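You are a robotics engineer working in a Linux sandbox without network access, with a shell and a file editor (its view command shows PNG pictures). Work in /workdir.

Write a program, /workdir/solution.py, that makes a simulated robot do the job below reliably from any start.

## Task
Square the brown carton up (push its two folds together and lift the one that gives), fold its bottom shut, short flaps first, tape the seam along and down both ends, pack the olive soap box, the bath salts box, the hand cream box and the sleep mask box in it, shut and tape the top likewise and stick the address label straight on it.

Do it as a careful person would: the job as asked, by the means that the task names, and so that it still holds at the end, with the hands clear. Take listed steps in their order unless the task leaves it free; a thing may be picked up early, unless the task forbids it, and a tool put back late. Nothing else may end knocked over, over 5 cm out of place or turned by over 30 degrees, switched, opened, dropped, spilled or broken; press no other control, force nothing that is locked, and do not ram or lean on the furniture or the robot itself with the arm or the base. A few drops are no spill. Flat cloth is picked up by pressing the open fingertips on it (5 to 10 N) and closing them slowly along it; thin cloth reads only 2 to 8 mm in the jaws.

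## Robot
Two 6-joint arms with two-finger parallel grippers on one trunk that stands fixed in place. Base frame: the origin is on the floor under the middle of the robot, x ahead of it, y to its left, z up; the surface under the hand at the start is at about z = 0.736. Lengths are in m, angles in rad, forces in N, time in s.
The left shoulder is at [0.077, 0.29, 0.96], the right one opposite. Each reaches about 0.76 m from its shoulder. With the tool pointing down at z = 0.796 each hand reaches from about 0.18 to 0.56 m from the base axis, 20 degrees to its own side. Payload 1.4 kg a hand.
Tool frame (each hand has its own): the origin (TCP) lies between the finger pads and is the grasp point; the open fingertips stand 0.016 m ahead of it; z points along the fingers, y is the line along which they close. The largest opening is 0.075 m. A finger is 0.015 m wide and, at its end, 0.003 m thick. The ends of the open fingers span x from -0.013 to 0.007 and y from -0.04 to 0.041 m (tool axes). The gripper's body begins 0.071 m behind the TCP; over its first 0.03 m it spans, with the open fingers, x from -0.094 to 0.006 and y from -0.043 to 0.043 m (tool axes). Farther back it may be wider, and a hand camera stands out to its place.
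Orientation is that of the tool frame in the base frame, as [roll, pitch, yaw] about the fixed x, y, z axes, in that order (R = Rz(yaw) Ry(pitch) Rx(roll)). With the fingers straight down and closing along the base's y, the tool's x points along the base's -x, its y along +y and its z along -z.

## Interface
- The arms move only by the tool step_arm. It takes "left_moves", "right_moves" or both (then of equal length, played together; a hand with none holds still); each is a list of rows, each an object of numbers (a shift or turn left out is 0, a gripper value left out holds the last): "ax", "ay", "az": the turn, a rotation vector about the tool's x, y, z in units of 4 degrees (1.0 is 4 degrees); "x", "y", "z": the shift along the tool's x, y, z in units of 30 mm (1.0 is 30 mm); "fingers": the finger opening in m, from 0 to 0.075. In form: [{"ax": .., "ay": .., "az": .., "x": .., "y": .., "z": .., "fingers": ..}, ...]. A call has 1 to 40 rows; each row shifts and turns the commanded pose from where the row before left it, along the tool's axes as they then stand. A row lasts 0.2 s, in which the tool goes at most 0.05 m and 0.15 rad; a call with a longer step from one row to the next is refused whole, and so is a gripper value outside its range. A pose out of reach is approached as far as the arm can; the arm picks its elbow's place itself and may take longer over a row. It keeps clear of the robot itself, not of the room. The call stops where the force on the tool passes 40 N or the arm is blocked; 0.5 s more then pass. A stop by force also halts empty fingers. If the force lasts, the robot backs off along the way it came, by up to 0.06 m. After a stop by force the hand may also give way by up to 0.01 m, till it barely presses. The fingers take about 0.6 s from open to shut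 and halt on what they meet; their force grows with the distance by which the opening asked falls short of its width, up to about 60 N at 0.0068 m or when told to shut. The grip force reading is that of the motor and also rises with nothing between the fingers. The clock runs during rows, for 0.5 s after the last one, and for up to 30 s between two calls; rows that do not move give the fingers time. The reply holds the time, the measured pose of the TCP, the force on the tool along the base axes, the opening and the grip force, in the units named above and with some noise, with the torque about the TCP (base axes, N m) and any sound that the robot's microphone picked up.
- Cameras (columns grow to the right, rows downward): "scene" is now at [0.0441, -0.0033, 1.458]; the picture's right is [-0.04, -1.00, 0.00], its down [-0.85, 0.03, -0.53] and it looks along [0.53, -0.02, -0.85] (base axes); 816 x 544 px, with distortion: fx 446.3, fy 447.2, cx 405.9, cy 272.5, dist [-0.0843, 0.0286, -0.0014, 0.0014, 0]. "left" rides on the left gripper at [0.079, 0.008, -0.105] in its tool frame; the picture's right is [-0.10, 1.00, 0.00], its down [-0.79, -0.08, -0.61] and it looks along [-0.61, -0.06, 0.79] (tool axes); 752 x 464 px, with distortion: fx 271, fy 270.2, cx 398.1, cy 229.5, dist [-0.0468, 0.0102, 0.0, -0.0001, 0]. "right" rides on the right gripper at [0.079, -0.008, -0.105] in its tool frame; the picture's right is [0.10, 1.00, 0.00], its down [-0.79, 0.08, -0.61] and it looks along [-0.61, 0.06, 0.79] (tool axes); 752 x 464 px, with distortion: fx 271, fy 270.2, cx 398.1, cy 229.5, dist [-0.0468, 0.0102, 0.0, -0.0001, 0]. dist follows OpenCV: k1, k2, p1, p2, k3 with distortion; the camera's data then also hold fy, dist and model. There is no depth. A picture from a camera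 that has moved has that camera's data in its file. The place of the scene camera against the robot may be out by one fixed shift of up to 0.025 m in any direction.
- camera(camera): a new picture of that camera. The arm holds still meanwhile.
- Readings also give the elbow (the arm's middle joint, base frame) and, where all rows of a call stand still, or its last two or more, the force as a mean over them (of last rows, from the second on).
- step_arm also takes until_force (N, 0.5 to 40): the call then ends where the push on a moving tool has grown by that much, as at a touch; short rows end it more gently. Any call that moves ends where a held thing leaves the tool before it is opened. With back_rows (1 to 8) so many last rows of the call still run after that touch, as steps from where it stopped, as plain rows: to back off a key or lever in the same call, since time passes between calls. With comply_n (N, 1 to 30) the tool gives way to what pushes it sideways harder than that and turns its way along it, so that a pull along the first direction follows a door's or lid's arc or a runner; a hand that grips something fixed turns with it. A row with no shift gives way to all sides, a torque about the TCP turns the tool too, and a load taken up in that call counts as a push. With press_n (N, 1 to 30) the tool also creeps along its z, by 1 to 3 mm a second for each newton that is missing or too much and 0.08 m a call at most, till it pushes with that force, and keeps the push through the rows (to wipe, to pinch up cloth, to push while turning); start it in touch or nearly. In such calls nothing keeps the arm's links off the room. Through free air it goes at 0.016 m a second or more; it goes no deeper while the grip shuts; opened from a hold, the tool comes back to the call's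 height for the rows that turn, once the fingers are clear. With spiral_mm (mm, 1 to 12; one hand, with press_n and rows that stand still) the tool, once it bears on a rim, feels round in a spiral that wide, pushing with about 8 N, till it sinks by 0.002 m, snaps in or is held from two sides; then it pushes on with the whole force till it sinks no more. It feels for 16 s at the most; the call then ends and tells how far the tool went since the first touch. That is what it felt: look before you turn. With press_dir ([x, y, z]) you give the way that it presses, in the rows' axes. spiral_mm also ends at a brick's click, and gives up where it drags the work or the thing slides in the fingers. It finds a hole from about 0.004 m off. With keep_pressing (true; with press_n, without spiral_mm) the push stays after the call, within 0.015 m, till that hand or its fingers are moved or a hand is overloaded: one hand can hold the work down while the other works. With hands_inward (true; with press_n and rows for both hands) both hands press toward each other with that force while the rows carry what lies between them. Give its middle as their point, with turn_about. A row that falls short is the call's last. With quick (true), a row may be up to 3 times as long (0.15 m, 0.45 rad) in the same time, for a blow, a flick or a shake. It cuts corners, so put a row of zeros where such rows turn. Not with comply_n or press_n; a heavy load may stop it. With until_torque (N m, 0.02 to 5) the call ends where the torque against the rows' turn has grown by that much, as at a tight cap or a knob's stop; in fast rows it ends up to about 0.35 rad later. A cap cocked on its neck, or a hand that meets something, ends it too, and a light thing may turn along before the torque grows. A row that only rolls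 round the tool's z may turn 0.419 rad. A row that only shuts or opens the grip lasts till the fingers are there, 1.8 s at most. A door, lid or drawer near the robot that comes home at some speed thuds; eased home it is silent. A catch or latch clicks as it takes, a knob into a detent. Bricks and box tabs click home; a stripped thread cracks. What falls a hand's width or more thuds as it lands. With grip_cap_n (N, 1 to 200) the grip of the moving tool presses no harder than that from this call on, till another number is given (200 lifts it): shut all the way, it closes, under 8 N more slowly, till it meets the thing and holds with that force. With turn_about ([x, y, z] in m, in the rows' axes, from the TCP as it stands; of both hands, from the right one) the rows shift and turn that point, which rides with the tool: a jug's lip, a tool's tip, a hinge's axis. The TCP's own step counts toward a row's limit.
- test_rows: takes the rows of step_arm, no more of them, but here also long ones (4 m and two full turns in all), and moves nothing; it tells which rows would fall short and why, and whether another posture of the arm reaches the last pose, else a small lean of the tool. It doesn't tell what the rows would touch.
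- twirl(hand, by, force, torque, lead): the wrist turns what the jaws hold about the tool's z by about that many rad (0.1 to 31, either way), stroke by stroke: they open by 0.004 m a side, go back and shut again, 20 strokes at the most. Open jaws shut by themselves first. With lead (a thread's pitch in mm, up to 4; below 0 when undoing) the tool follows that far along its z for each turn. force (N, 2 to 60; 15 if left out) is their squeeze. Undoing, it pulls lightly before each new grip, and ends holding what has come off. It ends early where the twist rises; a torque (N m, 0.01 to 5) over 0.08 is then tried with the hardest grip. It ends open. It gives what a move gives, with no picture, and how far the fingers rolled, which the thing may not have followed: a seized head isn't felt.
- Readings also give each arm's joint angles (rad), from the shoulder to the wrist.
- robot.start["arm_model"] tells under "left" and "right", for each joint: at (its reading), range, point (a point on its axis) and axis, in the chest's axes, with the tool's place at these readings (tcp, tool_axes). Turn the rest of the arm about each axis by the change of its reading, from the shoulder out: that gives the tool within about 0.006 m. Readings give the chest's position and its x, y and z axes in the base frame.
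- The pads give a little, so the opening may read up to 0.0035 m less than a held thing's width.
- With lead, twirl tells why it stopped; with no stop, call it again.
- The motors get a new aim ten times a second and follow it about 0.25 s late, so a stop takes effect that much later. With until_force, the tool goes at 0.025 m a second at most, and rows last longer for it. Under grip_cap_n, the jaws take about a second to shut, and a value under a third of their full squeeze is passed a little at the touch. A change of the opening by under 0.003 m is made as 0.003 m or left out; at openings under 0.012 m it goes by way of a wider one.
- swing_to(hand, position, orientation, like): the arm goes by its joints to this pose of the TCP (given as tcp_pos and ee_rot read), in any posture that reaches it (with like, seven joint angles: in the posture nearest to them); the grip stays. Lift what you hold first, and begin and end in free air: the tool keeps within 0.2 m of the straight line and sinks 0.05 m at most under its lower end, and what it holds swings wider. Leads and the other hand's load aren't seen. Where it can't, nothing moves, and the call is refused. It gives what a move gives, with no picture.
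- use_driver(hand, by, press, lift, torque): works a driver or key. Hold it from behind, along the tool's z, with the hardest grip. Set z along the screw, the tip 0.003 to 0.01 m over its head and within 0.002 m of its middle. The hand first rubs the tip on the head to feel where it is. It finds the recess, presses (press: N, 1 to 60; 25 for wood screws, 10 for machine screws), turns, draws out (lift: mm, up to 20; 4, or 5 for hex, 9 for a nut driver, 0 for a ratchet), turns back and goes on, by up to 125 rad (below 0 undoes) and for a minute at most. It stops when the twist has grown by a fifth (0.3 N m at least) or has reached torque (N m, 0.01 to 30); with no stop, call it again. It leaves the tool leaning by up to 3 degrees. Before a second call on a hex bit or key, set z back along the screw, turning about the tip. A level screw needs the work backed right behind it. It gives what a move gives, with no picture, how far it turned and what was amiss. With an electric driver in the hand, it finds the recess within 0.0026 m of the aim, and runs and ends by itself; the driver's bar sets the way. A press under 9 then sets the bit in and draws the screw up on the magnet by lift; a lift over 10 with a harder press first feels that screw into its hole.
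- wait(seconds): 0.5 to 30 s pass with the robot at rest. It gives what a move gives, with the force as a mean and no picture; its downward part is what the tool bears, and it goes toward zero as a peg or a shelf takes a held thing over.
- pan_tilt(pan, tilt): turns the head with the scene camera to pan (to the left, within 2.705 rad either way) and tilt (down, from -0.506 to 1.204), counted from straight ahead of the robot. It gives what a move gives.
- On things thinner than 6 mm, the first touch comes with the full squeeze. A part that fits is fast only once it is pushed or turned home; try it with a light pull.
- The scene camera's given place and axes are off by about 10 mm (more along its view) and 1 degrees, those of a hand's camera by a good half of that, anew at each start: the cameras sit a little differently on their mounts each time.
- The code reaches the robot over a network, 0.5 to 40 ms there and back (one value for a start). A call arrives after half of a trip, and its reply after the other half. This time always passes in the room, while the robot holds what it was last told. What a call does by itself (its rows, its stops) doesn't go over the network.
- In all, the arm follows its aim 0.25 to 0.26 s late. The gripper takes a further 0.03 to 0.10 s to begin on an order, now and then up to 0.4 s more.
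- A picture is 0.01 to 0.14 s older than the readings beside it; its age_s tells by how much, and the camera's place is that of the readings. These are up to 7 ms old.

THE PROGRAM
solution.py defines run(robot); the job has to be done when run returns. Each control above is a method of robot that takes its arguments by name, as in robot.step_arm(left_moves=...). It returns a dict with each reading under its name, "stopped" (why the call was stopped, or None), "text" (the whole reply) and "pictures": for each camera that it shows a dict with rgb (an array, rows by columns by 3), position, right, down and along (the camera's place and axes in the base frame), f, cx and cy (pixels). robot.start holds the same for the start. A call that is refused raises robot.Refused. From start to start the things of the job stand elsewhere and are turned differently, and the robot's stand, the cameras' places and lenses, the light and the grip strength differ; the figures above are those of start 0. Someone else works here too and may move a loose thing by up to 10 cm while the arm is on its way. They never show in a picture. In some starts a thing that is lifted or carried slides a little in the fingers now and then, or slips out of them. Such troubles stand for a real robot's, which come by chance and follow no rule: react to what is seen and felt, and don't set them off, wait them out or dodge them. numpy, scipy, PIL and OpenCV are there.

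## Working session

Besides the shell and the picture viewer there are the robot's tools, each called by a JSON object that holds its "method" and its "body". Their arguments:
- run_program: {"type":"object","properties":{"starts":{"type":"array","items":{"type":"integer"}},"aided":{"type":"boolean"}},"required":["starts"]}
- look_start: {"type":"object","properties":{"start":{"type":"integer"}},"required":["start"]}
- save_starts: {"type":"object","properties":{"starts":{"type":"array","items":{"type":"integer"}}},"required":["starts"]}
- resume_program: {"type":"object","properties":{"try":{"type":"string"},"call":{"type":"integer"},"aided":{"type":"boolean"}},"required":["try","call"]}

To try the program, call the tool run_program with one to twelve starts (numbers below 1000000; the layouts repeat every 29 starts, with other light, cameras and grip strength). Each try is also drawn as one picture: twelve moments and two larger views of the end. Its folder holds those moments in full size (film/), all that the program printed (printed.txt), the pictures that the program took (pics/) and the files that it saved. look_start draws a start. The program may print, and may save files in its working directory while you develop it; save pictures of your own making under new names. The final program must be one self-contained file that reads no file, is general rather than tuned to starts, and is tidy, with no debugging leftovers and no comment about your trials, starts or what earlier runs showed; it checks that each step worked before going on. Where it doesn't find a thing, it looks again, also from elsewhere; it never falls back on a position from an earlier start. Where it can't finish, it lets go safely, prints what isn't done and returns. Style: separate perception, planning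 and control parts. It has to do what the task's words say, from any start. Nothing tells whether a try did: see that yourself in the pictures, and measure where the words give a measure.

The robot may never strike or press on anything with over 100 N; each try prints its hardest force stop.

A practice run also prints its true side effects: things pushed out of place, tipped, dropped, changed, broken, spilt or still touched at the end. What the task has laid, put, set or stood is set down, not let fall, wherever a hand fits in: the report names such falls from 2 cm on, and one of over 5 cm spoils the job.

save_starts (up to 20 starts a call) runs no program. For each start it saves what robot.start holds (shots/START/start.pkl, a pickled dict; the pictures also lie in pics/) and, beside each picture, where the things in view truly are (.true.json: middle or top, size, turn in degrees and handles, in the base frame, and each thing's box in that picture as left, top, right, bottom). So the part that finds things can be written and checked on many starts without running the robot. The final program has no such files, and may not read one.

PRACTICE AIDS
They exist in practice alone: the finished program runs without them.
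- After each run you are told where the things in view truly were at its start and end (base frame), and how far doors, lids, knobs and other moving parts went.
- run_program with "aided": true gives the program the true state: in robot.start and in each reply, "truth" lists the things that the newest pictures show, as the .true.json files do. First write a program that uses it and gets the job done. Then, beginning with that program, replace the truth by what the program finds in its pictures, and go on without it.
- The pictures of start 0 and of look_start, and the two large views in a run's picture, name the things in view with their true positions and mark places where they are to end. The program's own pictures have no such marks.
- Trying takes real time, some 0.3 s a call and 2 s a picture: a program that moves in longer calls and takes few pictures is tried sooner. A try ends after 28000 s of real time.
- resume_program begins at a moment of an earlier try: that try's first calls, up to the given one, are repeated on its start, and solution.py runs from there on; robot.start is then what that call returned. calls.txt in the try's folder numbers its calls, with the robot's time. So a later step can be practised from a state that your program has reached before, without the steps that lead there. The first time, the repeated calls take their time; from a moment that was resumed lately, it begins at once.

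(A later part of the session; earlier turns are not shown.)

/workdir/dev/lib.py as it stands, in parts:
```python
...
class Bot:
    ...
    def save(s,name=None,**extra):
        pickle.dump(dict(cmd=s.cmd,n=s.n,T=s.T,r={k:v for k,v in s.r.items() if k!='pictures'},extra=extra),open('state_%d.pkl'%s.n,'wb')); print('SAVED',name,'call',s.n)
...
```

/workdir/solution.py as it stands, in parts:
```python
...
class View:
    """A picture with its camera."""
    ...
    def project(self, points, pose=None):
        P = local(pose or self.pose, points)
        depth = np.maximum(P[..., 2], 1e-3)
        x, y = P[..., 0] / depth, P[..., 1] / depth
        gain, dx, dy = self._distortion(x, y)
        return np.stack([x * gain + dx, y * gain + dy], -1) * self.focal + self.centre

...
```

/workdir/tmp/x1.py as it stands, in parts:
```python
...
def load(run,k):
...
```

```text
truly, at the start (base frame, m): brown carton middle [0.502, -0.065, 0.738], turned -82.0 degrees; olive soap box middle [0.446, 0.149, 0.752], turned 52.0 degrees; brown carton inside top [0.458, -0.072, 0.819], turned -82.0 degrees; bath salts box middle [0.442, 0.331, 0.757], turned -39.0 degrees; hand cream box middle [0.545, 0.127, 0.752], turned 59.0 degrees; sleep mask box middle [0.636, 0.297, 0.75], turned -110.0 degrees; address label middle [0.663, 0.133, 0.811], turned -83.0 degrees; brown carton left bottom flap middle [0.411, -0.048, 0.744], turned to 0.0 degrees (shut 90.0, open 0.0); brown carton front bottom flap middle [0.412, -0.078, 0.738], turned to 0.0 degrees (shut 90.0, open 0.0); brown carton back bottom flap middle [0.434, -0.237, 0.747], turned to 0.0 degrees (shut 90.0, open 0.0); brown carton left wall middle [0.498, -0.036, 0.744], turned to 2.0 degrees (shut 90.0, open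 0.0); brown carton back wall middle [0.524, -0.224, 0.747], turned to 178.0 degrees (shut 90.0, open 0.0); brown carton left top flap middle [0.585, -0.024, 0.744], turned to 0.0 degrees (shut 90.0, open 0.0); brown carton front top flap middle [0.593, -0.053, 0.738], turned to 0.0 degrees (shut 90.0, open 0.0); brown carton back top flap middle [0.615, -0.211, 0.747], turned to 0.0 degrees (shut 90.0, open 0.0); twine spool middle [0.547, 0.369, 0.783], turned -92.0 degrees
truly, at the end (base frame, m): brown carton middle [0.538, -0.127, 0.788], turned -57.0 degrees; address label middle [0.445, -0.193, 0.841], turned -149.0 degrees; note pad middle [0.492, -0.699, 0.742], turned -100.0 degrees; brown carton right top flap middle [0.509, -0.232, 0.835], turned to 90.0 degrees (shut 90.0, open 0.0); brown carton back top flap middle [0.436, -0.196, 0.839], turned to 90.2 degrees (shut 90.0, open 0.0); brown carton back wall middle [0.402, -0.219, 0.788], turned to 90.9 degrees (shut 90.0, open 0.0); brown carton right wall middle [0.532, -0.266, 0.788], turned to 89.1 degrees (shut 90.0, open 0.0); red tape gun middle [0.639, -0.452, 0.765], turned -2.0 degrees
truly, parts that move: brown carton left bottom flap turns from 90 (shut) to 0 (open) degrees: 0 at the start, -40.8 to 132.4 on the way, 89.7 at the end; brown carton front bottom flap turns from 90 (shut) to 0 (open) degrees: 0 at the start, -2.9 to 90.3 on the way, 90 at the end; brown carton back bottom flap turns from 90 (shut) to 0 (open) degrees: 0 at the start, -1.6 to 90.3 on the way, 90 at the end; brown carton left wall turns from 90 (shut) to 0 (open) degrees: 2 at the start, 2 to 132.9 on the way, 89.1 at the end; brown carton back wall turns from 90 (shut) to 0 (open) degrees: 178 at the start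, 47.1 to 178 on the way, 90.9 at the end; brown carton left top flap turns from 90 (shut) to 0 (open) degrees: 0 at the start, -1.6 to 129 on the way, 90 at the end; brown carton front top flap turns from 90 (shut) to 0 (open) degrees: 0 at the start, -3.9 to 90.3 on the way, 90.2 at the end; brown carton back top flap turns from 90 (shut) to 0 (open) degrees: 0 at the start, -2.6 to 90.3 on the way, 90.2 at the end
All done.

start 354: the program ran to its end; ended at 1479 s after 797 calls; force stops 0; side effects: none; picture: runs/136_start354/film.png
truly, at the start (base frame, m): brown carton middle [0.443, -0.179, 0.744], turned -72.0 degrees; olive soap box middle [0.492, 0.085, 0.756], turned -105.0 degrees; brown carton inside top [0.401, -0.193, 0.826], turned -72.0 degrees; bath salts box middle [0.337, 0.239, 0.761], turned -109.0 degrees; hand cream box middle [0.563, 0.266, 0.756], turned -83.0 degrees; sleep mask box middle [0.467, 0.19, 0.754], turned -73.0 degrees; address label middle [0.65, 0.01, 0.817], turned -68.0 degrees; brown carton left bottom flap middle [0.351, -0.178, 0.751], turned to 0.0 degrees (shut 90.0, open 0.0); twine spool middle [0.447, 0.334, 0.789], turned -89.0 degrees; brown carton front bottom flap middle [0.357, -0.207, 0.744], turned to 0.0 degrees (shut 90.0, open 0.0); brown carton left wall middle [0.434, -0.15, 0.751], turned to 2.0 degrees (shut 90.0, open 0.0); brown carton back bottom flap middle [0.406, -0.359, 0.753], turned to 0.0 degrees (shut 90.0, open 0.0); brown carton left top flap middle [0.517, -0.123, 0.751], turned to 0.0 degrees (shut 90.0, open 0.0); brown carton front top flap middle [0.53, -0.151, 0.744], turned to 0.0 degrees (shut 90.0, open 0.0); brown carton back wall middle [0.493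, -0.331, 0.753], turned to 178.0 degrees (shut 90.0, open 0.0); brown carton back top flap middle [0.58, -0.303, 0.753], turned to 0.0 degrees (shut 90.0, open 0.0)
truly, at the end (base frame, m): brown carton middle [0.484, -0.121, 0.794], turned -58.0 degrees; address label middle [0.386, -0.178, 0.847], turned -146.0 degrees; brown carton right top flap middle [0.452, -0.226, 0.841], turned to 89.9 degrees (shut 90.0, open 0.0); brown carton right wall middle [0.474, -0.26, 0.795], turned to 89.2 degrees (shut 90.0, open 0.0); brown carton back top flap middle [0.38, -0.188, 0.845], turned to 90.2 degrees (shut 90.0, open 0.0); brown carton back wall middle [0.346, -0.209, 0.795], turned to 90.8 degrees (shut 90.0, open 0.0); red tape gun middle [0.591, -0.501, 0.771], turned 10.0 degrees; note pad middle [0.464, -0.736, 0.748], turned -97.0 degrees; brown carton front top flap middle [0.449, -0.142, 0.845], turned to 90.2 degrees (shut 90.0, open 0.0); brown carton left top flap middle [0.377, -0.105, 0.841], turned to 89.9 degrees (shut 90.0, open 0.0)
truly, parts that move: brown carton left bottom flap turns from 90 (shut) to 0 (open) degrees: 0 at the start, -37.2 to 131.3 on the way, 89.7 at the end; brown carton front bottom flap turns from 90 (shut) to 0 (open) degrees: 0 at the start, -2.7 to 90.3 on the way, 90 at the end; brown carton left wall turns from 90 (shut) to 0 (open) degrees: 2 at the start, 2 to 134.8 on the way, 89.2 at the end; brown carton back bottom flap turns from 90 (shut) to 0 (open) degrees: 0 at the start, -3 to 90.3 on the way, 90 at the end; brown carton left top flap turns from 90 (shut) to 0 (open) degrees: 0 at the start, -1.3 to 124.5 on the way, 89.9 at the end; brown carton front top flap turns from 90 (shut) to 0 (open) degrees: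 0 at the start, -2.1 to 90.3 on the way, 90.2 at the end; brown carton back wall turns from 90 (shut) to 0 (open) degrees: 178 at the start, 45.2 to 178 on the way, 90.8 at the end; brown carton back top flap turns from 90 (shut) to 0 (open) degrees: 0 at the start, -2.6 to 90.3 on the way, 90.2 at the end
Trouble with packing the hand cream box: the hand cream box is not where it was.
All done.

start 355: the program ran to its end; ended at 1321 s after 726 calls; force stops 0; side effects: none; picture: runs/136_start355/film.png
truly, at the start (base frame, m): brown carton middle [0.39, -0.135, 0.744], turned -87.0 degrees; olive soap box middle [0.34, 0.112, 0.756], turned 162.0 degrees; brown carton inside top [0.345, -0.138, 0.826], turned -87.0 degrees; bath salts box middle [0.647, 0.137, 0.761], turned -68.0 degrees; hand cream box middle [0.493, 0.272, 0.756], turned 65.0 degrees; sleep mask box middle [0.347, 0.201, 0.754], turned -9.0 degrees; address label middle [0.444, 0.111, 0.817], turned -92.0 degrees; brown carton left bottom flap middle [0.301, -0.11, 0.751], turned to 0.0 degrees (shut 90.0, open 0.0); brown carton front bottom flap middle [0.299, -0.14, 0.744], turned to 0.0 degrees (shut 90.0, open 0.0); brown carton left wall middle [0.388, -0.105, 0.751], turned to 2.0 degrees (shut 90.0, open 0.0); brown carton left top flap middle [0.476, -0.101, 0.751], turned to 0.0 degrees (shut 90.0, open 0.0); brown carton back bottom flap middle [0.306, -0.3, 0.754], turned to 0.0 degrees (shut 90.0, open 0.0); brown carton front top flap middle [0.481, -0.131, 0.744], turned to 0.0 degrees (shut 90.0, open 0.0); brown carton back wall middle [0.398, -0.295, 0.754], turned to 178.0 degrees (shut 90.0, open 0.0); twine spool middle [0.428, 0.365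, 0.784], turned -88.0 degrees; brown carton back top flap middle [0.489, -0.291, 0.754], turned to 0.0 degrees (shut 90.0, open 0.0)
truly, at the end (base frame, m): brown carton middle [0.487, -0.12, 0.795], turned -58.0 degrees; address label middle [0.39, -0.182, 0.847], turned -146.0 degrees; red tape gun middle [0.54, -0.466, 0.771], turned 28.0 degrees; note pad middle [0.453, -0.704, 0.748], turned -96.0 degrees; brown carton right top flap middle [0.456, -0.225, 0.841], turned to 90.0 degrees (shut 90.0, open 0.0); brown carton right wall middle [0.478, -0.259, 0.795], turned to 89.2 degrees (shut 90.0, open 0.0); brown carton back top flap middle [0.385, -0.187, 0.845], turned to 90.2 degrees (shut 90.0, open 0.0); brown carton back wall middle [0.35, -0.209, 0.795], turned to 90.8 degrees (shut 90.0, open 0.0); brown carton front top flap middle [0.453, -0.142, 0.845], turned to 90.2 degrees (shut 90.0, open 0.0)
truly, parts that move: brown carton left bottom flap turns from 90 (shut) to 0 (open) degrees: 0 at the start, -40.9 to 133 on the way, 89.7 at the end; brown carton front bottom flap turns from 90 (shut) to 0 (open) degrees: 0 at the start, -3.5 to 90.3 on the way, 90 at the end; brown carton left wall turns from 90 (shut) to 0 (open) degrees: 2 at the start, 2 to 133.3 on the way, 89.2 at the end; brown carton left top flap turns from 90 (shut) to 0 (open) degrees: 0 at the start, -0.5 to 132.6 on the way, 90 at the end; brown carton back bottom flap turns from 90 (shut) to 0 (open) degrees: 0 at the start, -1.7 to 90.3 on the way, 90 at the end; brown carton front top flap turns from 90 (shut) to 0 (open) degrees: 0 at the start, -0.3 to 90.3 on the way, 90.2 at the end; brown carton back wall turns from 90 (shut) to 0 (open) degrees: 178 at the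 start, 46.7 to 178 on the way, 90.8 at the end; brown carton back top flap turns from 90 (shut) to 0 (open) degrees: 0 at the start, -3.8 to 90.3 on the way, 90.2 at the end
All done.

start 356: the program ran to its end; ended at 1260 s after 693 calls; force stops 0; side effects: none; picture: runs/136_start356/film.png
truly, at the start (base frame, m): brown carton middle [0.426, -0.206, 0.742], turned -73.0 degrees; olive soap box middle [0.433, 0.027, 0.755], turned 14.0 degrees; brown carton inside top [0.383, -0.219, 0.824], turned -73.0 degrees; bath salts box middle [0.295, -0.012, 0.76], turned -39.0 degrees; hand cream box middle [0.298, 0.099, 0.755], turned 53.0 degrees; sleep mask box middle [0.481, 0.177, 0.753], turned -131.0 degrees; address label middle [0.584, 0.041, 0.816], turned -110.0 degrees; brown carton left bottom flap middle [0.334, -0.202, 0.749], turned to 0.0 degrees (shut 90.0, open 0.0); brown carton front bottom flap middle [0.339, -0.232, 0.742], turned to 0.0 degrees (shut 90.0, open 0.0); twine spool middle [0.392, 0.285, 0.781], turned -88.0 degrees; brown carton left wall middle [0.417, -0.177, 0.749], turned to 2.0 degrees (shut 90.0, open 0.0); brown carton left top flap middle [0.501, -0.152, 0.749], turned to 0.0 degrees (shut 90.0, open 0.0); brown carton back bottom flap middle [0.385, -0.385, 0.752], turned to 0.0 degrees (shut 90.0, open 0.0); brown carton front top flap middle [0.513, -0.179, 0.742], turned to 0.0 degrees (shut 90.0, open 0.0); brown carton back wall middle [0.472, -0.359, 0.752], turned to 178.0 degrees (shut 90.0, open 0.0); brown carton back top flap middle [0.56, -0.332, 0.752], turned to 0.0 degrees (shut 90.0, open 0.0)
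truly, at the end (base frame, m): brown carton middle [0.505, -0.133, 0.793], turned -58.0 degrees; address label middle [0.417, -0.197, 0.845], turned -147.0 degrees; red tape gun middle [0.51, -0.548, 0.769], turned -8.0 degrees; brown carton right top flap middle [0.473, -0.237, 0.84], turned to 90.0 degrees (shut 90.0, open 0.0); brown carton back top flap middle [0.401, -0.198, 0.843], turned to 90.2 degrees (shut 90.0, open 0.0); brown carton right wall middle [0.495, -0.272, 0.793], turned to 89.6 degrees (shut 90.0, open 0.0); brown carton back wall middle [0.367, -0.22, 0.793], turned to 90.4 degrees (shut 90.0, open 0.0); note pad middle [0.412, -0.785, 0.746], turned -96.0 degrees; brown carton front top flap middle [0.471, -0.154, 0.843], turned to 90.2 degrees (shut 90.0, open 0.0); twine spool middle [0.392, 0.285, 0.781], turned -88.0 degrees
truly, parts that move: brown carton left bottom flap turns from 90 (shut) to 0 (open) degrees: 0 at the start, -41.5 to 125.9 on the way, 89.7 at the end; brown carton front bottom flap turns from 90 (shut) to 0 (open) degrees: 0 at the start, -3.5 to 90.3 on the way, 89.9 at the end; brown carton left wall turns from 90 (shut) to 0 (open) degrees: 2 at the start, 2 to 130.2 on the way, 89.6 at the end; brown carton left top flap turns from 90 (shut) to 0 (open) degrees: 0 at the start, -1 to 129.7 on the way, 90 at the end; brown carton back bottom flap turns from 90 (shut) to 0 (open) degrees: 0 at the start, -1.7 to 90.3 on the way, 90 at the end; brown carton front top flap turns from 90 (shut) to 0 (open) degrees: 0 at the start, -0.9 to 90.3 on the way, 90.2 at the end; brown carton back wall turns from 90 (shut) to 0 (open) degrees: 178 at the start, 49.8 to 178 on the way, 90.4 at the end; brown carton back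 top flap turns from 90 (shut) to 0 (open) degrees: 0 at the start, -2.7 to 90.3 on the way, 90.2 at the end
All done.

start 357: the program ran to its end; ended at 1449 s after 789 calls; force stops 0; side effects: none; picture: runs/136_start357/film.png
truly, at the start (base frame, m): brown carton middle [0.384, -0.274, 0.75], turned 0.0 degrees; olive soap box middle [0.365, -0.052, 0.763], turned 88.0 degrees; brown carton inside top [0.384, -0.319, 0.832], turned 0.0 degrees; bath salts box middle [0.329, 0.107, 0.768], turned -108.0 degrees; hand cream box middle [0.44, -0.069, 0.763], turned 71.0 degrees; sleep mask box middle [0.442, 0.129, 0.761], turned -167.0 degrees; address label middle [0.563, -0.021, 0.824], turned -71.0 degrees; brown carton left wall middle [0.354, -0.274, 0.757], turned to 2.0 degrees (shut 90.0, open 0.0); twine spool middle [0.421, 0.229, 0.791], turned -93.0 degrees; brown carton left bottom flap middle [0.354, -0.362, 0.757], turned to 0.0 degrees (shut 90.0, open 0.0); brown carton left top flap middle [0.354, -0.187, 0.757], turned to 0.0 degrees (shut 90.0, open 0.0); brown carton front bottom flap middle [0.384, -0.365, 0.75], turned to 0.0 degrees (shut 90.0, open 0.0); brown carton front top flap middle [0.384, -0.183, 0.75], turned to 0.0 degrees (shut 90.0, open 0.0); brown carton back wall middle [0.544, -0.274, 0.76], turned to 178.0 degrees (shut 90.0, open 0.0); brown carton back bottom flap middle [0.544, -0.365, 0.76], turned to 0.0 degrees (shut 90.0, open 0.0); brown carton back top flap middle [0.544, -0.183, 0.76], turned to 0.0 degrees (shut 90.0, open 0.0)
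truly, at the end (base frame, m): brown carton middle [0.396, -0.213, 0.801], turned -80.0 degrees; address label middle [0.285, -0.231, 0.853], turned -170.0 degrees; brown carton right top flap middle [0.327, -0.298, 0.848], turned to 89.9 degrees (shut 90.0, open 0.0); brown carton right wall middle [0.334, -0.338, 0.801], turned to 89.1 degrees (shut 90.0, open 0.0); red tape gun middle [0.426, -0.563, 0.777], turned -18.0 degrees; brown carton back top flap middle [0.275, -0.236, 0.851], turned to 90.2 degrees (shut 90.0, open 0.0); brown carton front top flap middle [0.356, -0.22, 0.851], turned to 90.2 degrees (shut 90.0, open 0.0); brown carton back wall middle [0.235, -0.242, 0.801], turned to 90.9 degrees (shut 90.0, open 0.0); brown carton left top flap middle [0.304, -0.157, 0.848], turned to 89.9 degrees (shut 90.0, open 0.0); twine spool middle [0.421, 0.229, 0.791], turned -93.0 degrees; note pad middle [0.346, -0.838, 0.755], turned -101.0 degrees
truly, parts that move: brown carton left wall turns from 90 (shut) to 0 (open) degrees: 2 at the start, 2 to 130.9 on the way, 89.1 at the end; brown carton left bottom flap turns from 90 (shut) to 0 (open) degrees: 0 at the start, -46.4 to 133.4 on the way, 89.7 at the end; brown carton left top flap turns from 90 (shut) to 0 (open) degrees: 0 at the start, -0.4 to 132.9 on the way, 89.9 at the end; brown carton front bottom flap turns from 90 (shut) to 0 (open) degrees: 0 at the start, -3.7 to 90.3 on the way, 90 at the end; brown carton front top flap turns from 90 (shut) to 0 (open) degrees: 0 at the start, -0.9 to 90.3 on the way, 90.2 at the end; brown carton back wall turns from 90 (shut) to 0 (open) degrees: 178 at the start, 49.1 to 178 on the way, 90.9 at the end; brown carton back bottom flap turns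 from 90 (shut) to 0 (open) degrees: 0 at the start, -1.4 to 90.3 on the way, 90 at the end; brown carton back top flap turns from 90 (shut) to 0 (open) degrees: 0 at the start, -3.3 to 90.3 on the way, 90.2 at the end
All done.

start 365: the program ran to its end; ended at 1445 s after 790 calls; force stops 0; side effects: none; picture: runs/136_start365/film.png
truly, at the start (base frame, m): brown carton middle [0.454, -0.267, 0.741], turned -73.0 degrees; olive soap box middle [0.283, -0.107, 0.754], turned -57.0 degrees; brown carton inside top [0.411, -0.28, 0.822], turned -73.0 degrees; bath salts box middle [0.316, 0.075, 0.759], turned 162.0 degrees; hand cream box middle [0.431, -0.017, 0.754], turned -13.0 degrees; sleep mask box middle [0.479, 0.111, 0.752], turned -64.0 degrees; address label middle [0.566, -0.054, 0.814], turned -105.0 degrees; brown carton left bottom flap middle [0.361, -0.263, 0.747], turned to 0.0 degrees (shut 90.0, open 0.0); brown carton front bottom flap middle [0.366, -0.293, 0.741], turned to 0.0 degrees (shut 90.0, open 0.0); twine spool middle [0.44, 0.216, 0.784], turned -97.0 degrees; brown carton left wall middle [0.445, -0.238, 0.747], turned to 2.0 degrees (shut 90.0, open 0.0); brown carton back bottom flap middle [0.412, -0.446, 0.75], turned to 0.0 degrees (shut 90.0, open 0.0); brown carton left top flap middle [0.529, -0.213, 0.747], turned to 0.0 degrees (shut 90.0, open 0.0); brown carton back wall middle [0.5, -0.42, 0.75], turned to 178.0 degrees (shut 90.0, open 0.0); brown carton front top flap middle [0.541, -0.241, 0.741], turned to 0.0 degrees (shut 90.0, open 0.0); brown carton back top flap middle [0.587, -0.394, 0.75], turned to 0.0 degrees (shut 90.0, open 0.0)
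truly, at the end (base frame, m): brown carton middle [0.406, -0.238, 0.791], turned -82.0 degrees; address label middle [0.287, -0.254, 0.844], turned -174.0 degrees; brown carton right top flap middle [0.335, -0.32, 0.838], turned to 90.0 degrees (shut 90.0, open 0.0); brown carton right wall middle [0.34, -0.36, 0.791], turned to 89.8 degrees (shut 90.0, open 0.0); red tape gun middle [0.446, -0.62, 0.768], turned 4.0 degrees; brown carton back top flap middle [0.284, -0.255, 0.842], turned to 90.3 degrees (shut 90.0, open 0.0); brown carton front top flap middle [0.366, -0.243, 0.842], turned to 90.2 degrees (shut 90.0, open 0.0); brown carton back wall middle [0.244, -0.26, 0.791], turned to 90.2 degrees (shut 90.0, open 0.0); brown carton left top flap middle [0.315, -0.179, 0.838], turned to 90.0 degrees (shut 90.0, open 0.0); twine spool middle [0.44, 0.216, 0.784], turned -97.0 degrees
truly, parts that move: brown carton left bottom flap turns from 90 (shut) to 0 (open) degrees: 0 at the start, -43.9 to 126.2 on the way, 89.7 at the end; brown carton front bottom flap turns from 90 (shut) to 0 (open) degrees: 0 at the start, -3.1 to 90.3 on the way, 90 at the end; brown carton left wall turns from 90 (shut) to 0 (open) degrees: 2 at the start, 2 to 134.2 on the way, 89.8 at the end; brown carton back bottom flap turns from 90 (shut) to 0 (open) degrees: 0 at the start, -4.2 to 90.3 on the way, 90 at the end; brown carton left top flap turns from 90 (shut) to 0 (open) degrees: 0 at the start, -0.5 to 132.1 on the way, 90 at the end; brown carton back wall turns from 90 (shut) to 0 (open) degrees: 178 at the start, 45.8 to 178 on the way, 90.2 at the end; brown carton front top flap turns from 90 (shut) to 0 (open) degrees: 0 at the start, -2 to 90.3 on the way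, 90.2 at the end; brown carton back top flap turns from 90 (shut) to 0 (open) degrees: 0 at the start, -2.5 to 90.3 on the way, 90.3 at the end
All done.
```

```bash
cd /workdir; cmp solution.py keep/solution_136.py && echo same; cat > tmp/y1.py <<'E'
import sys,glob,os,json;sys.path.insert(0,'/workdir')
import numpy as np
from solution import View
from PIL import Image, ImageDraw
def crop(f,w,h,span=.30,at=(.42,-.17,.82)):
    p=json.load(open(f[:-3]+'json'));p['rgb']=None;v=View('scene',p,None,None,None);u,r=v.project(np.array(at));k=p['f']*span
    im=Image.open(f).convert('RGB').crop((u-k,r-k*h/w,u+k,r+k*h/w)).resize((w,h));return tag(im,f)
def tag(im,f): ImageDraw.Draw(im).text((3,3),f.split('start')[1].replace('/pics',''),fill=(255,255,0));return im
def sheet(ims,cols,out):
    w,h=ims[0].size;M=Image.new('RGB',(w*cols,h*-(-len(ims)//cols)))
    for k,im in enumerate(ims): M.paste(im,(k%cols*w,k//cols*h))
    M.save(out)
def pics(s,c): return sorted(glob.glob(f'runs/136_start{s}/pics/*_{c}.png'),key=lambda f:int(os.path.basename(f).split('_')[0]))
S=[346,347,348,349,351,352,353,354,355,356,357,365]
if __name__=='__main__':
    sheet([crop(pics(s,c)[-1],320,260,sp) for s in S for c,sp in (('scene',.3),('left',.42),('right',.5))],6,'tmp/m0.png')
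    sheet([crop(f,240,160,.55,(.44,-.25,.8)) for f in pics(352,'scene')[-56:]],8,'tmp/m1.png')
    sheet([crop(f,160,140,.24) for s in S for f in pics(s,'scene')[-34:-22]],12,'tmp/m2.png')
E
timeout 60 python3 tmp/y1.py
```

```text
same
```

View /workdir/tmp/m0.png

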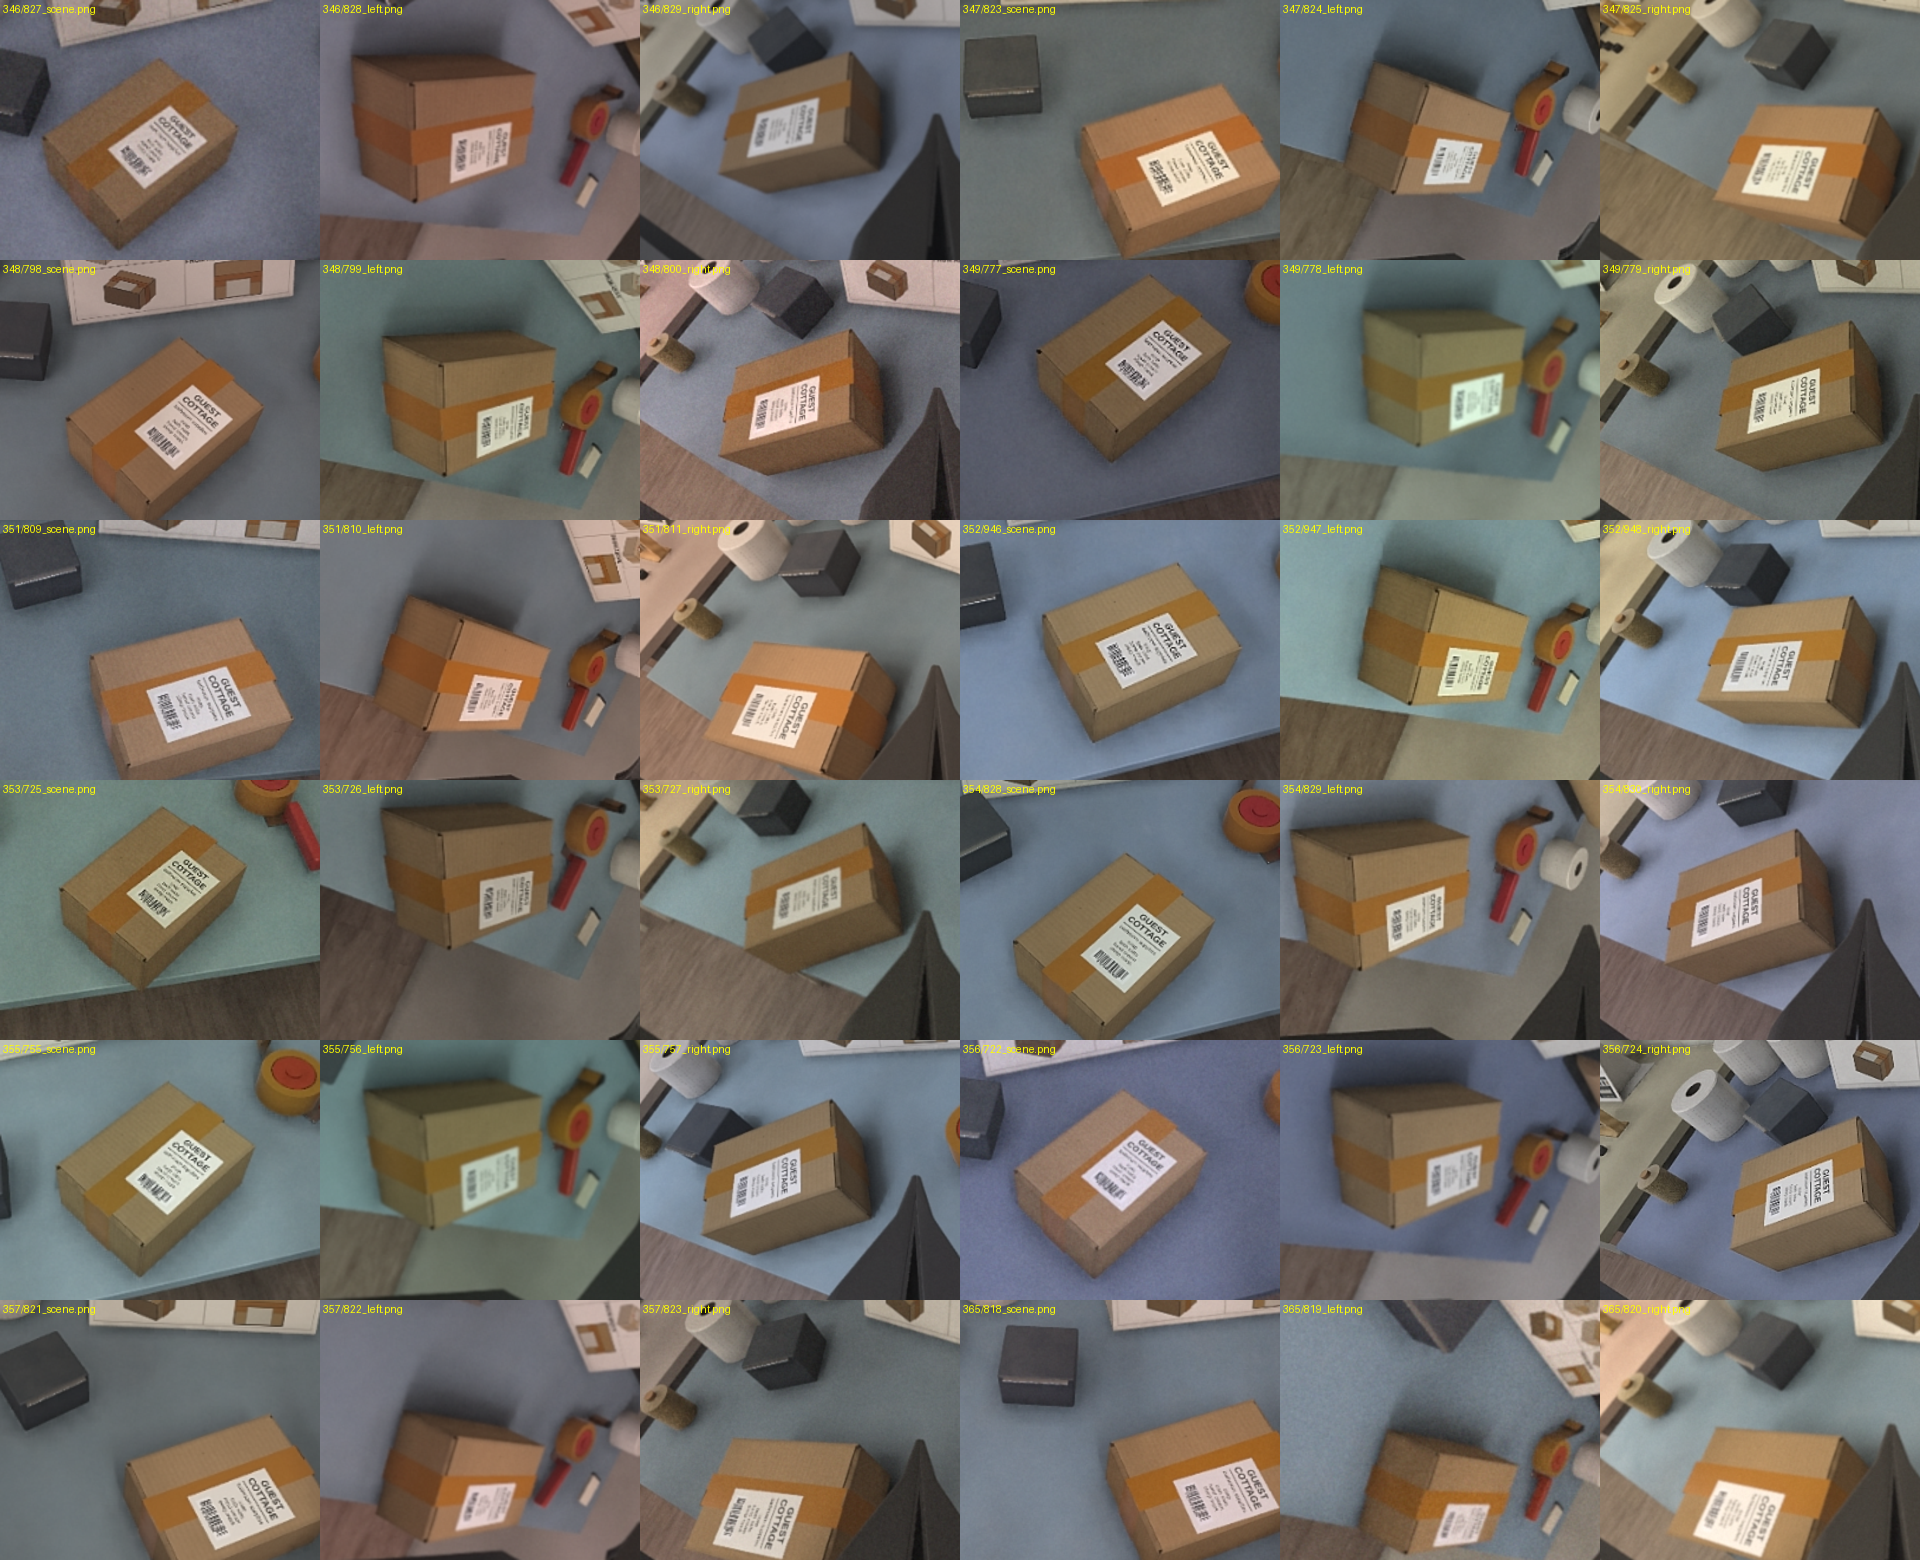

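View /workdir/tmp/m1.png

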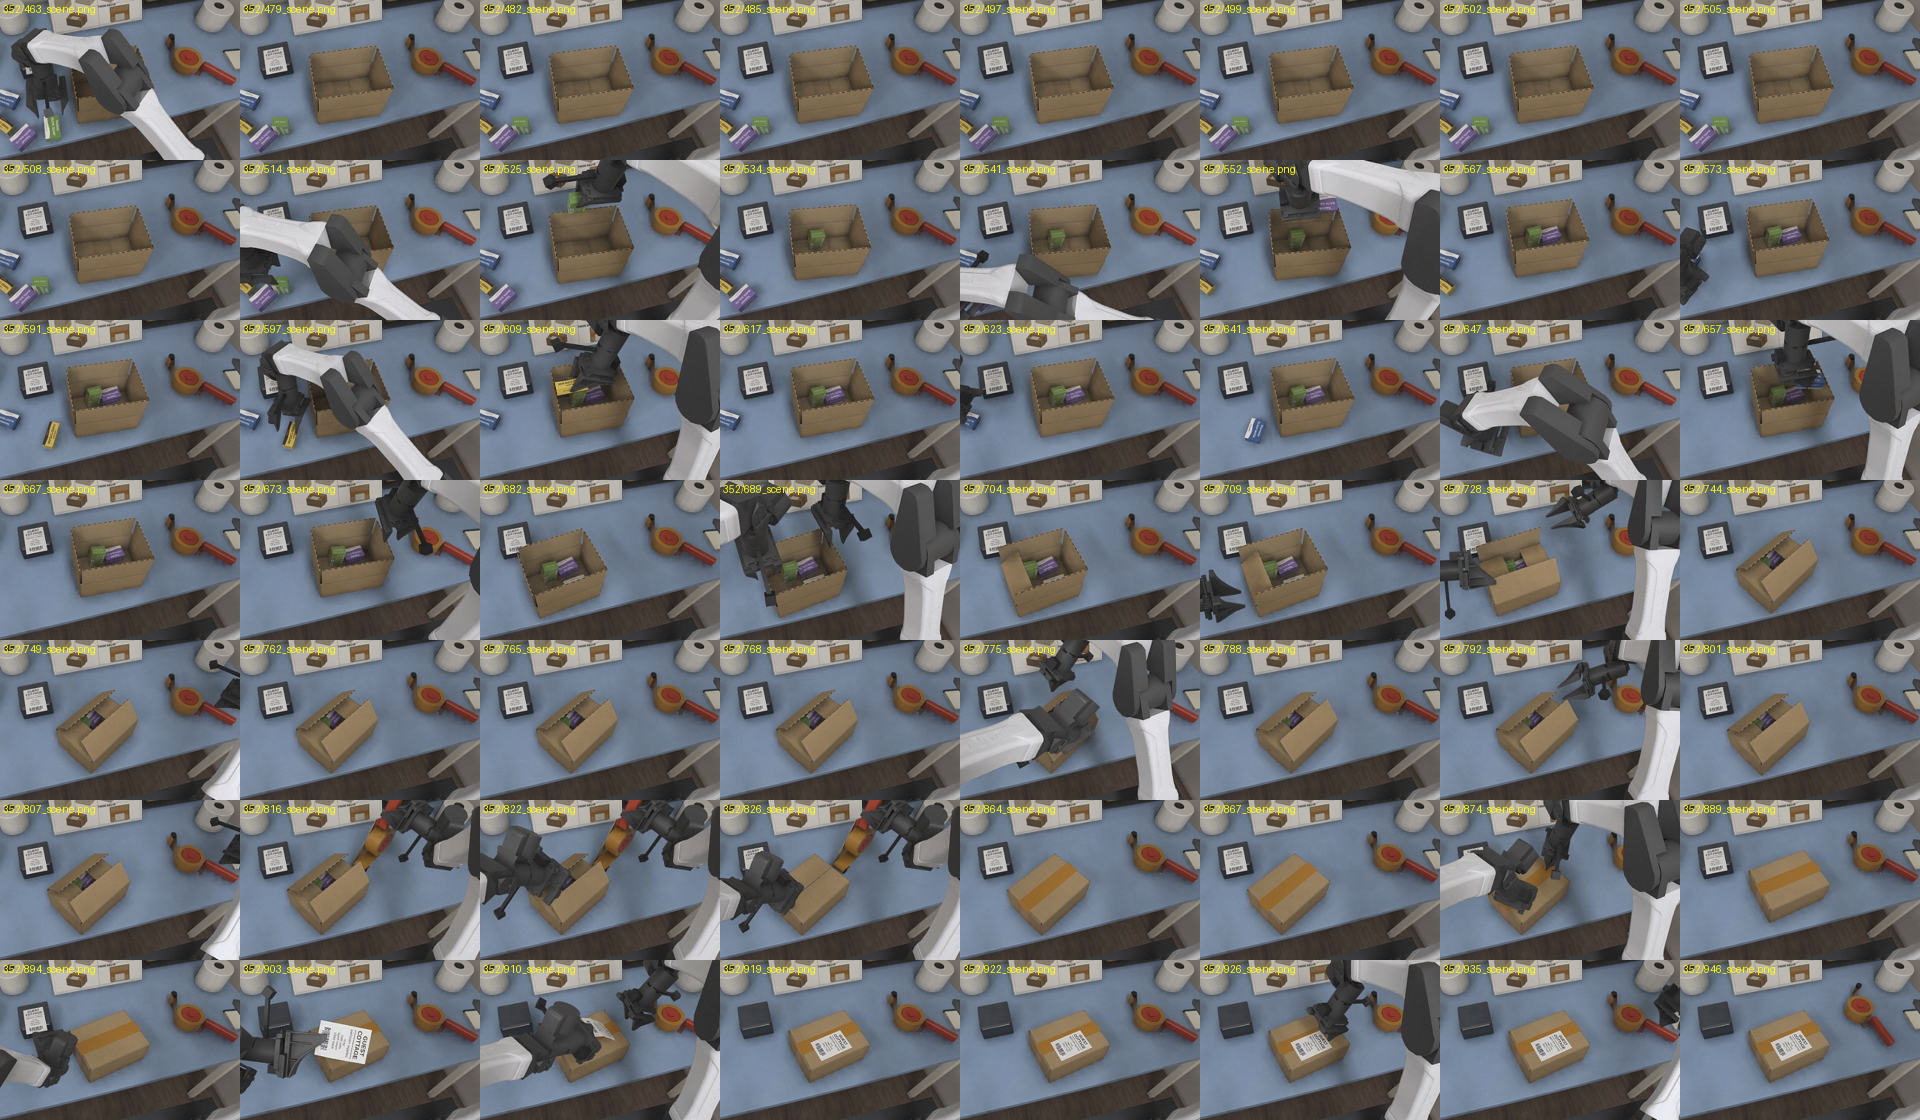

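View /workdir/tmp/m2.png

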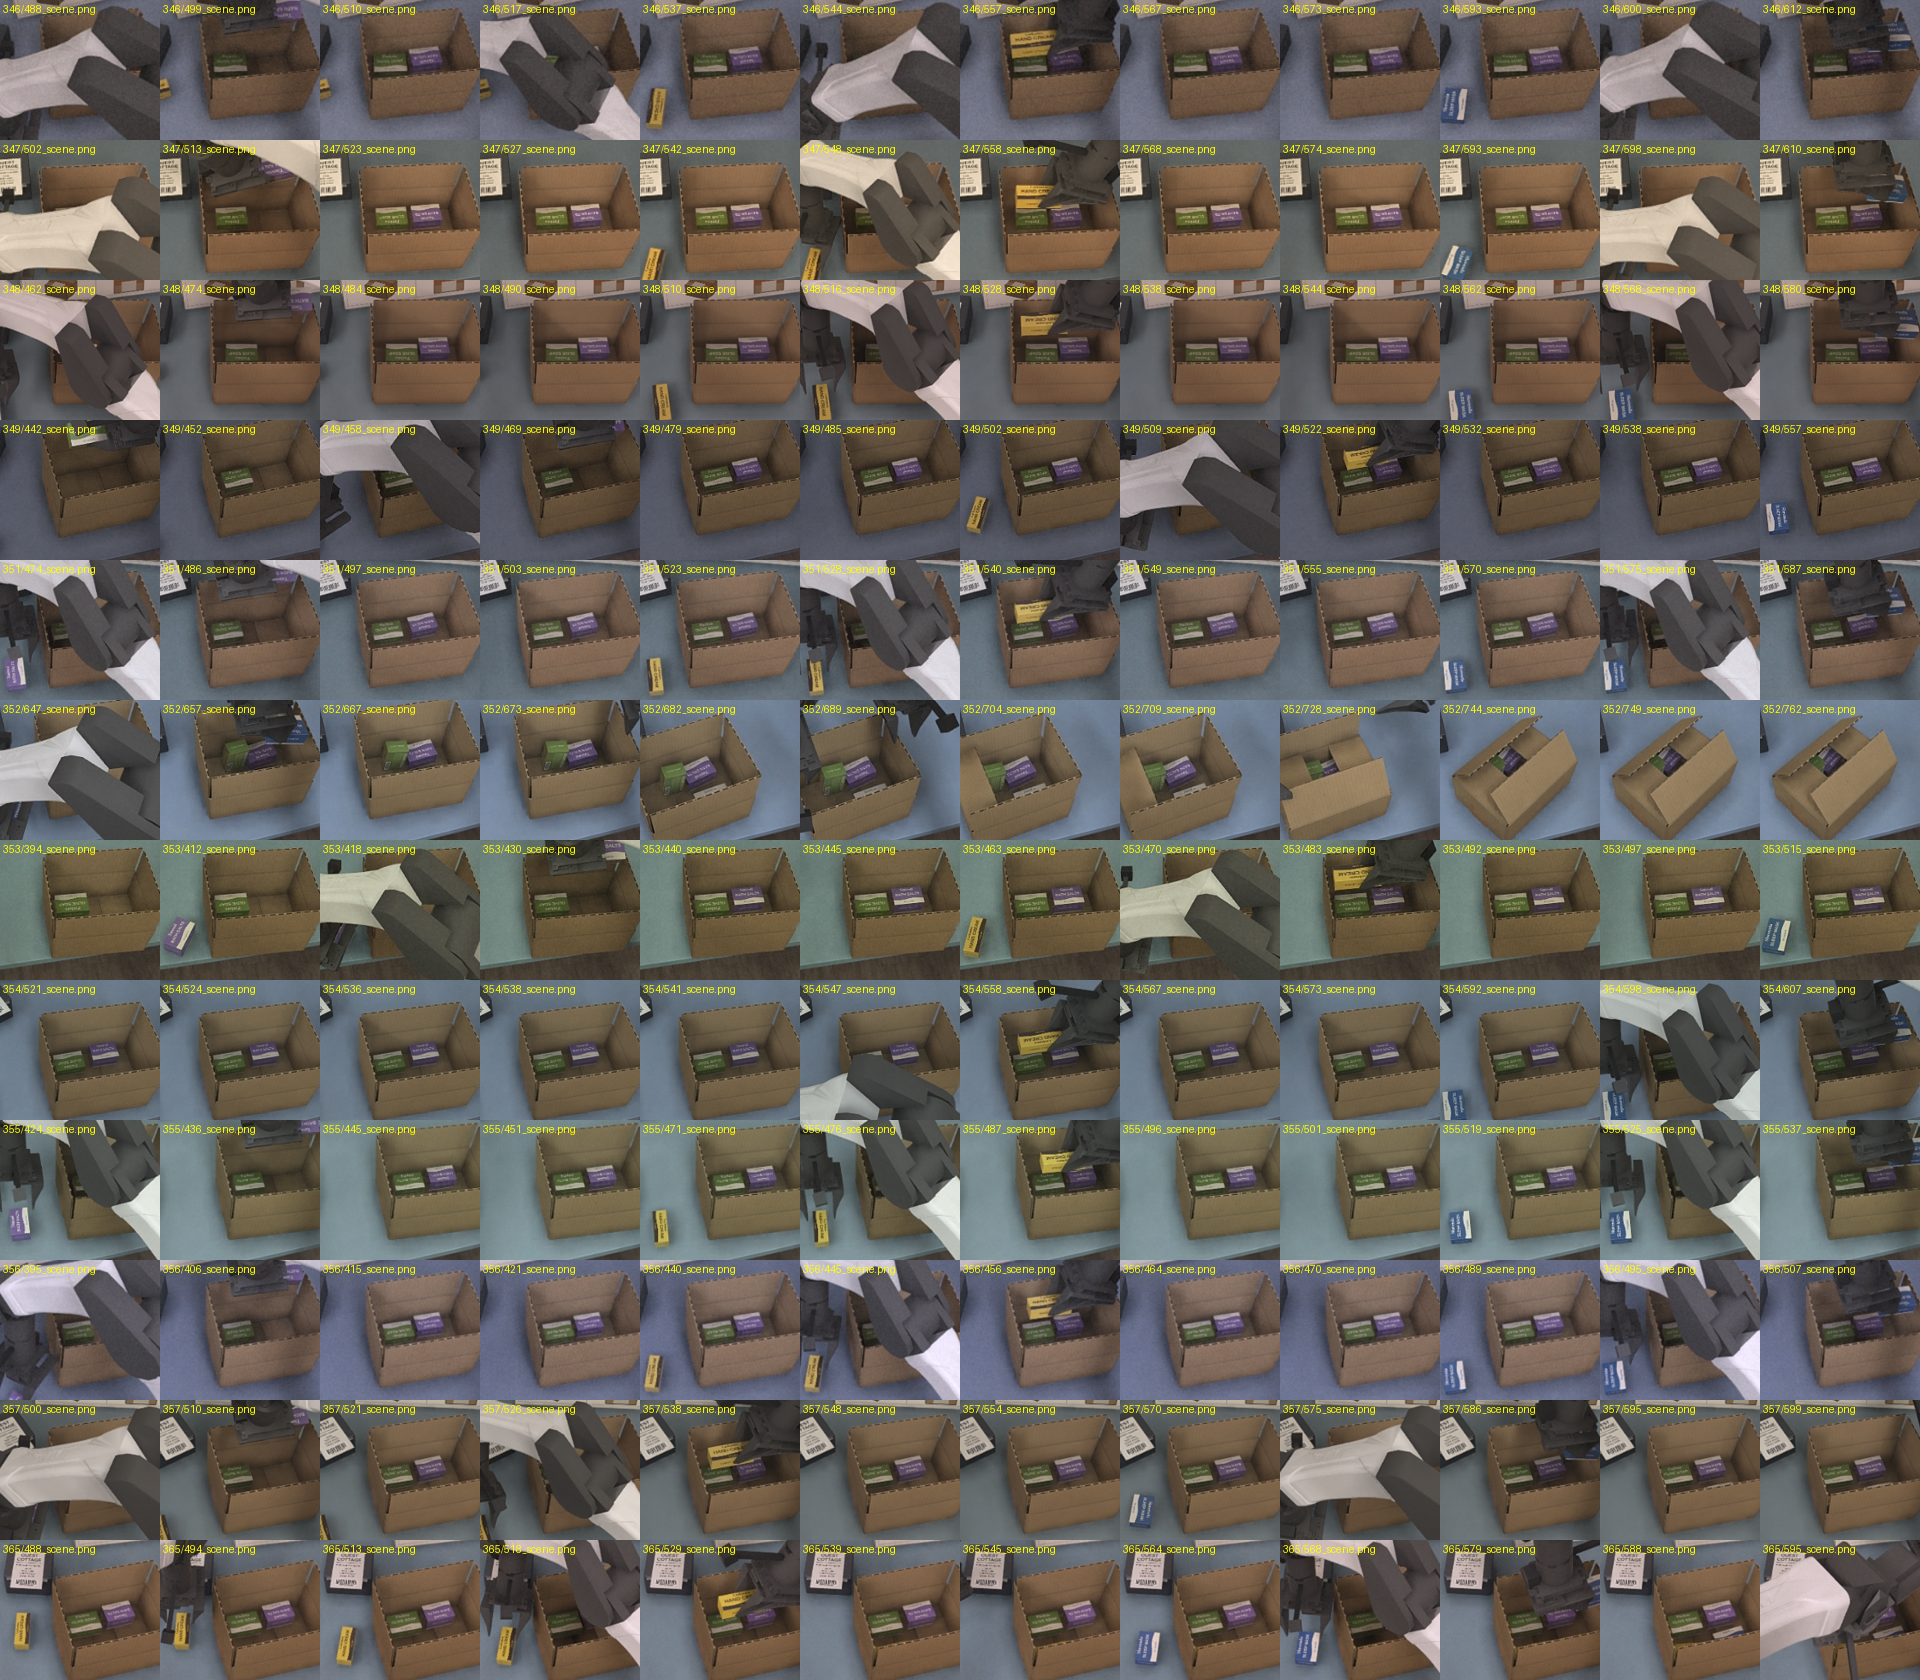

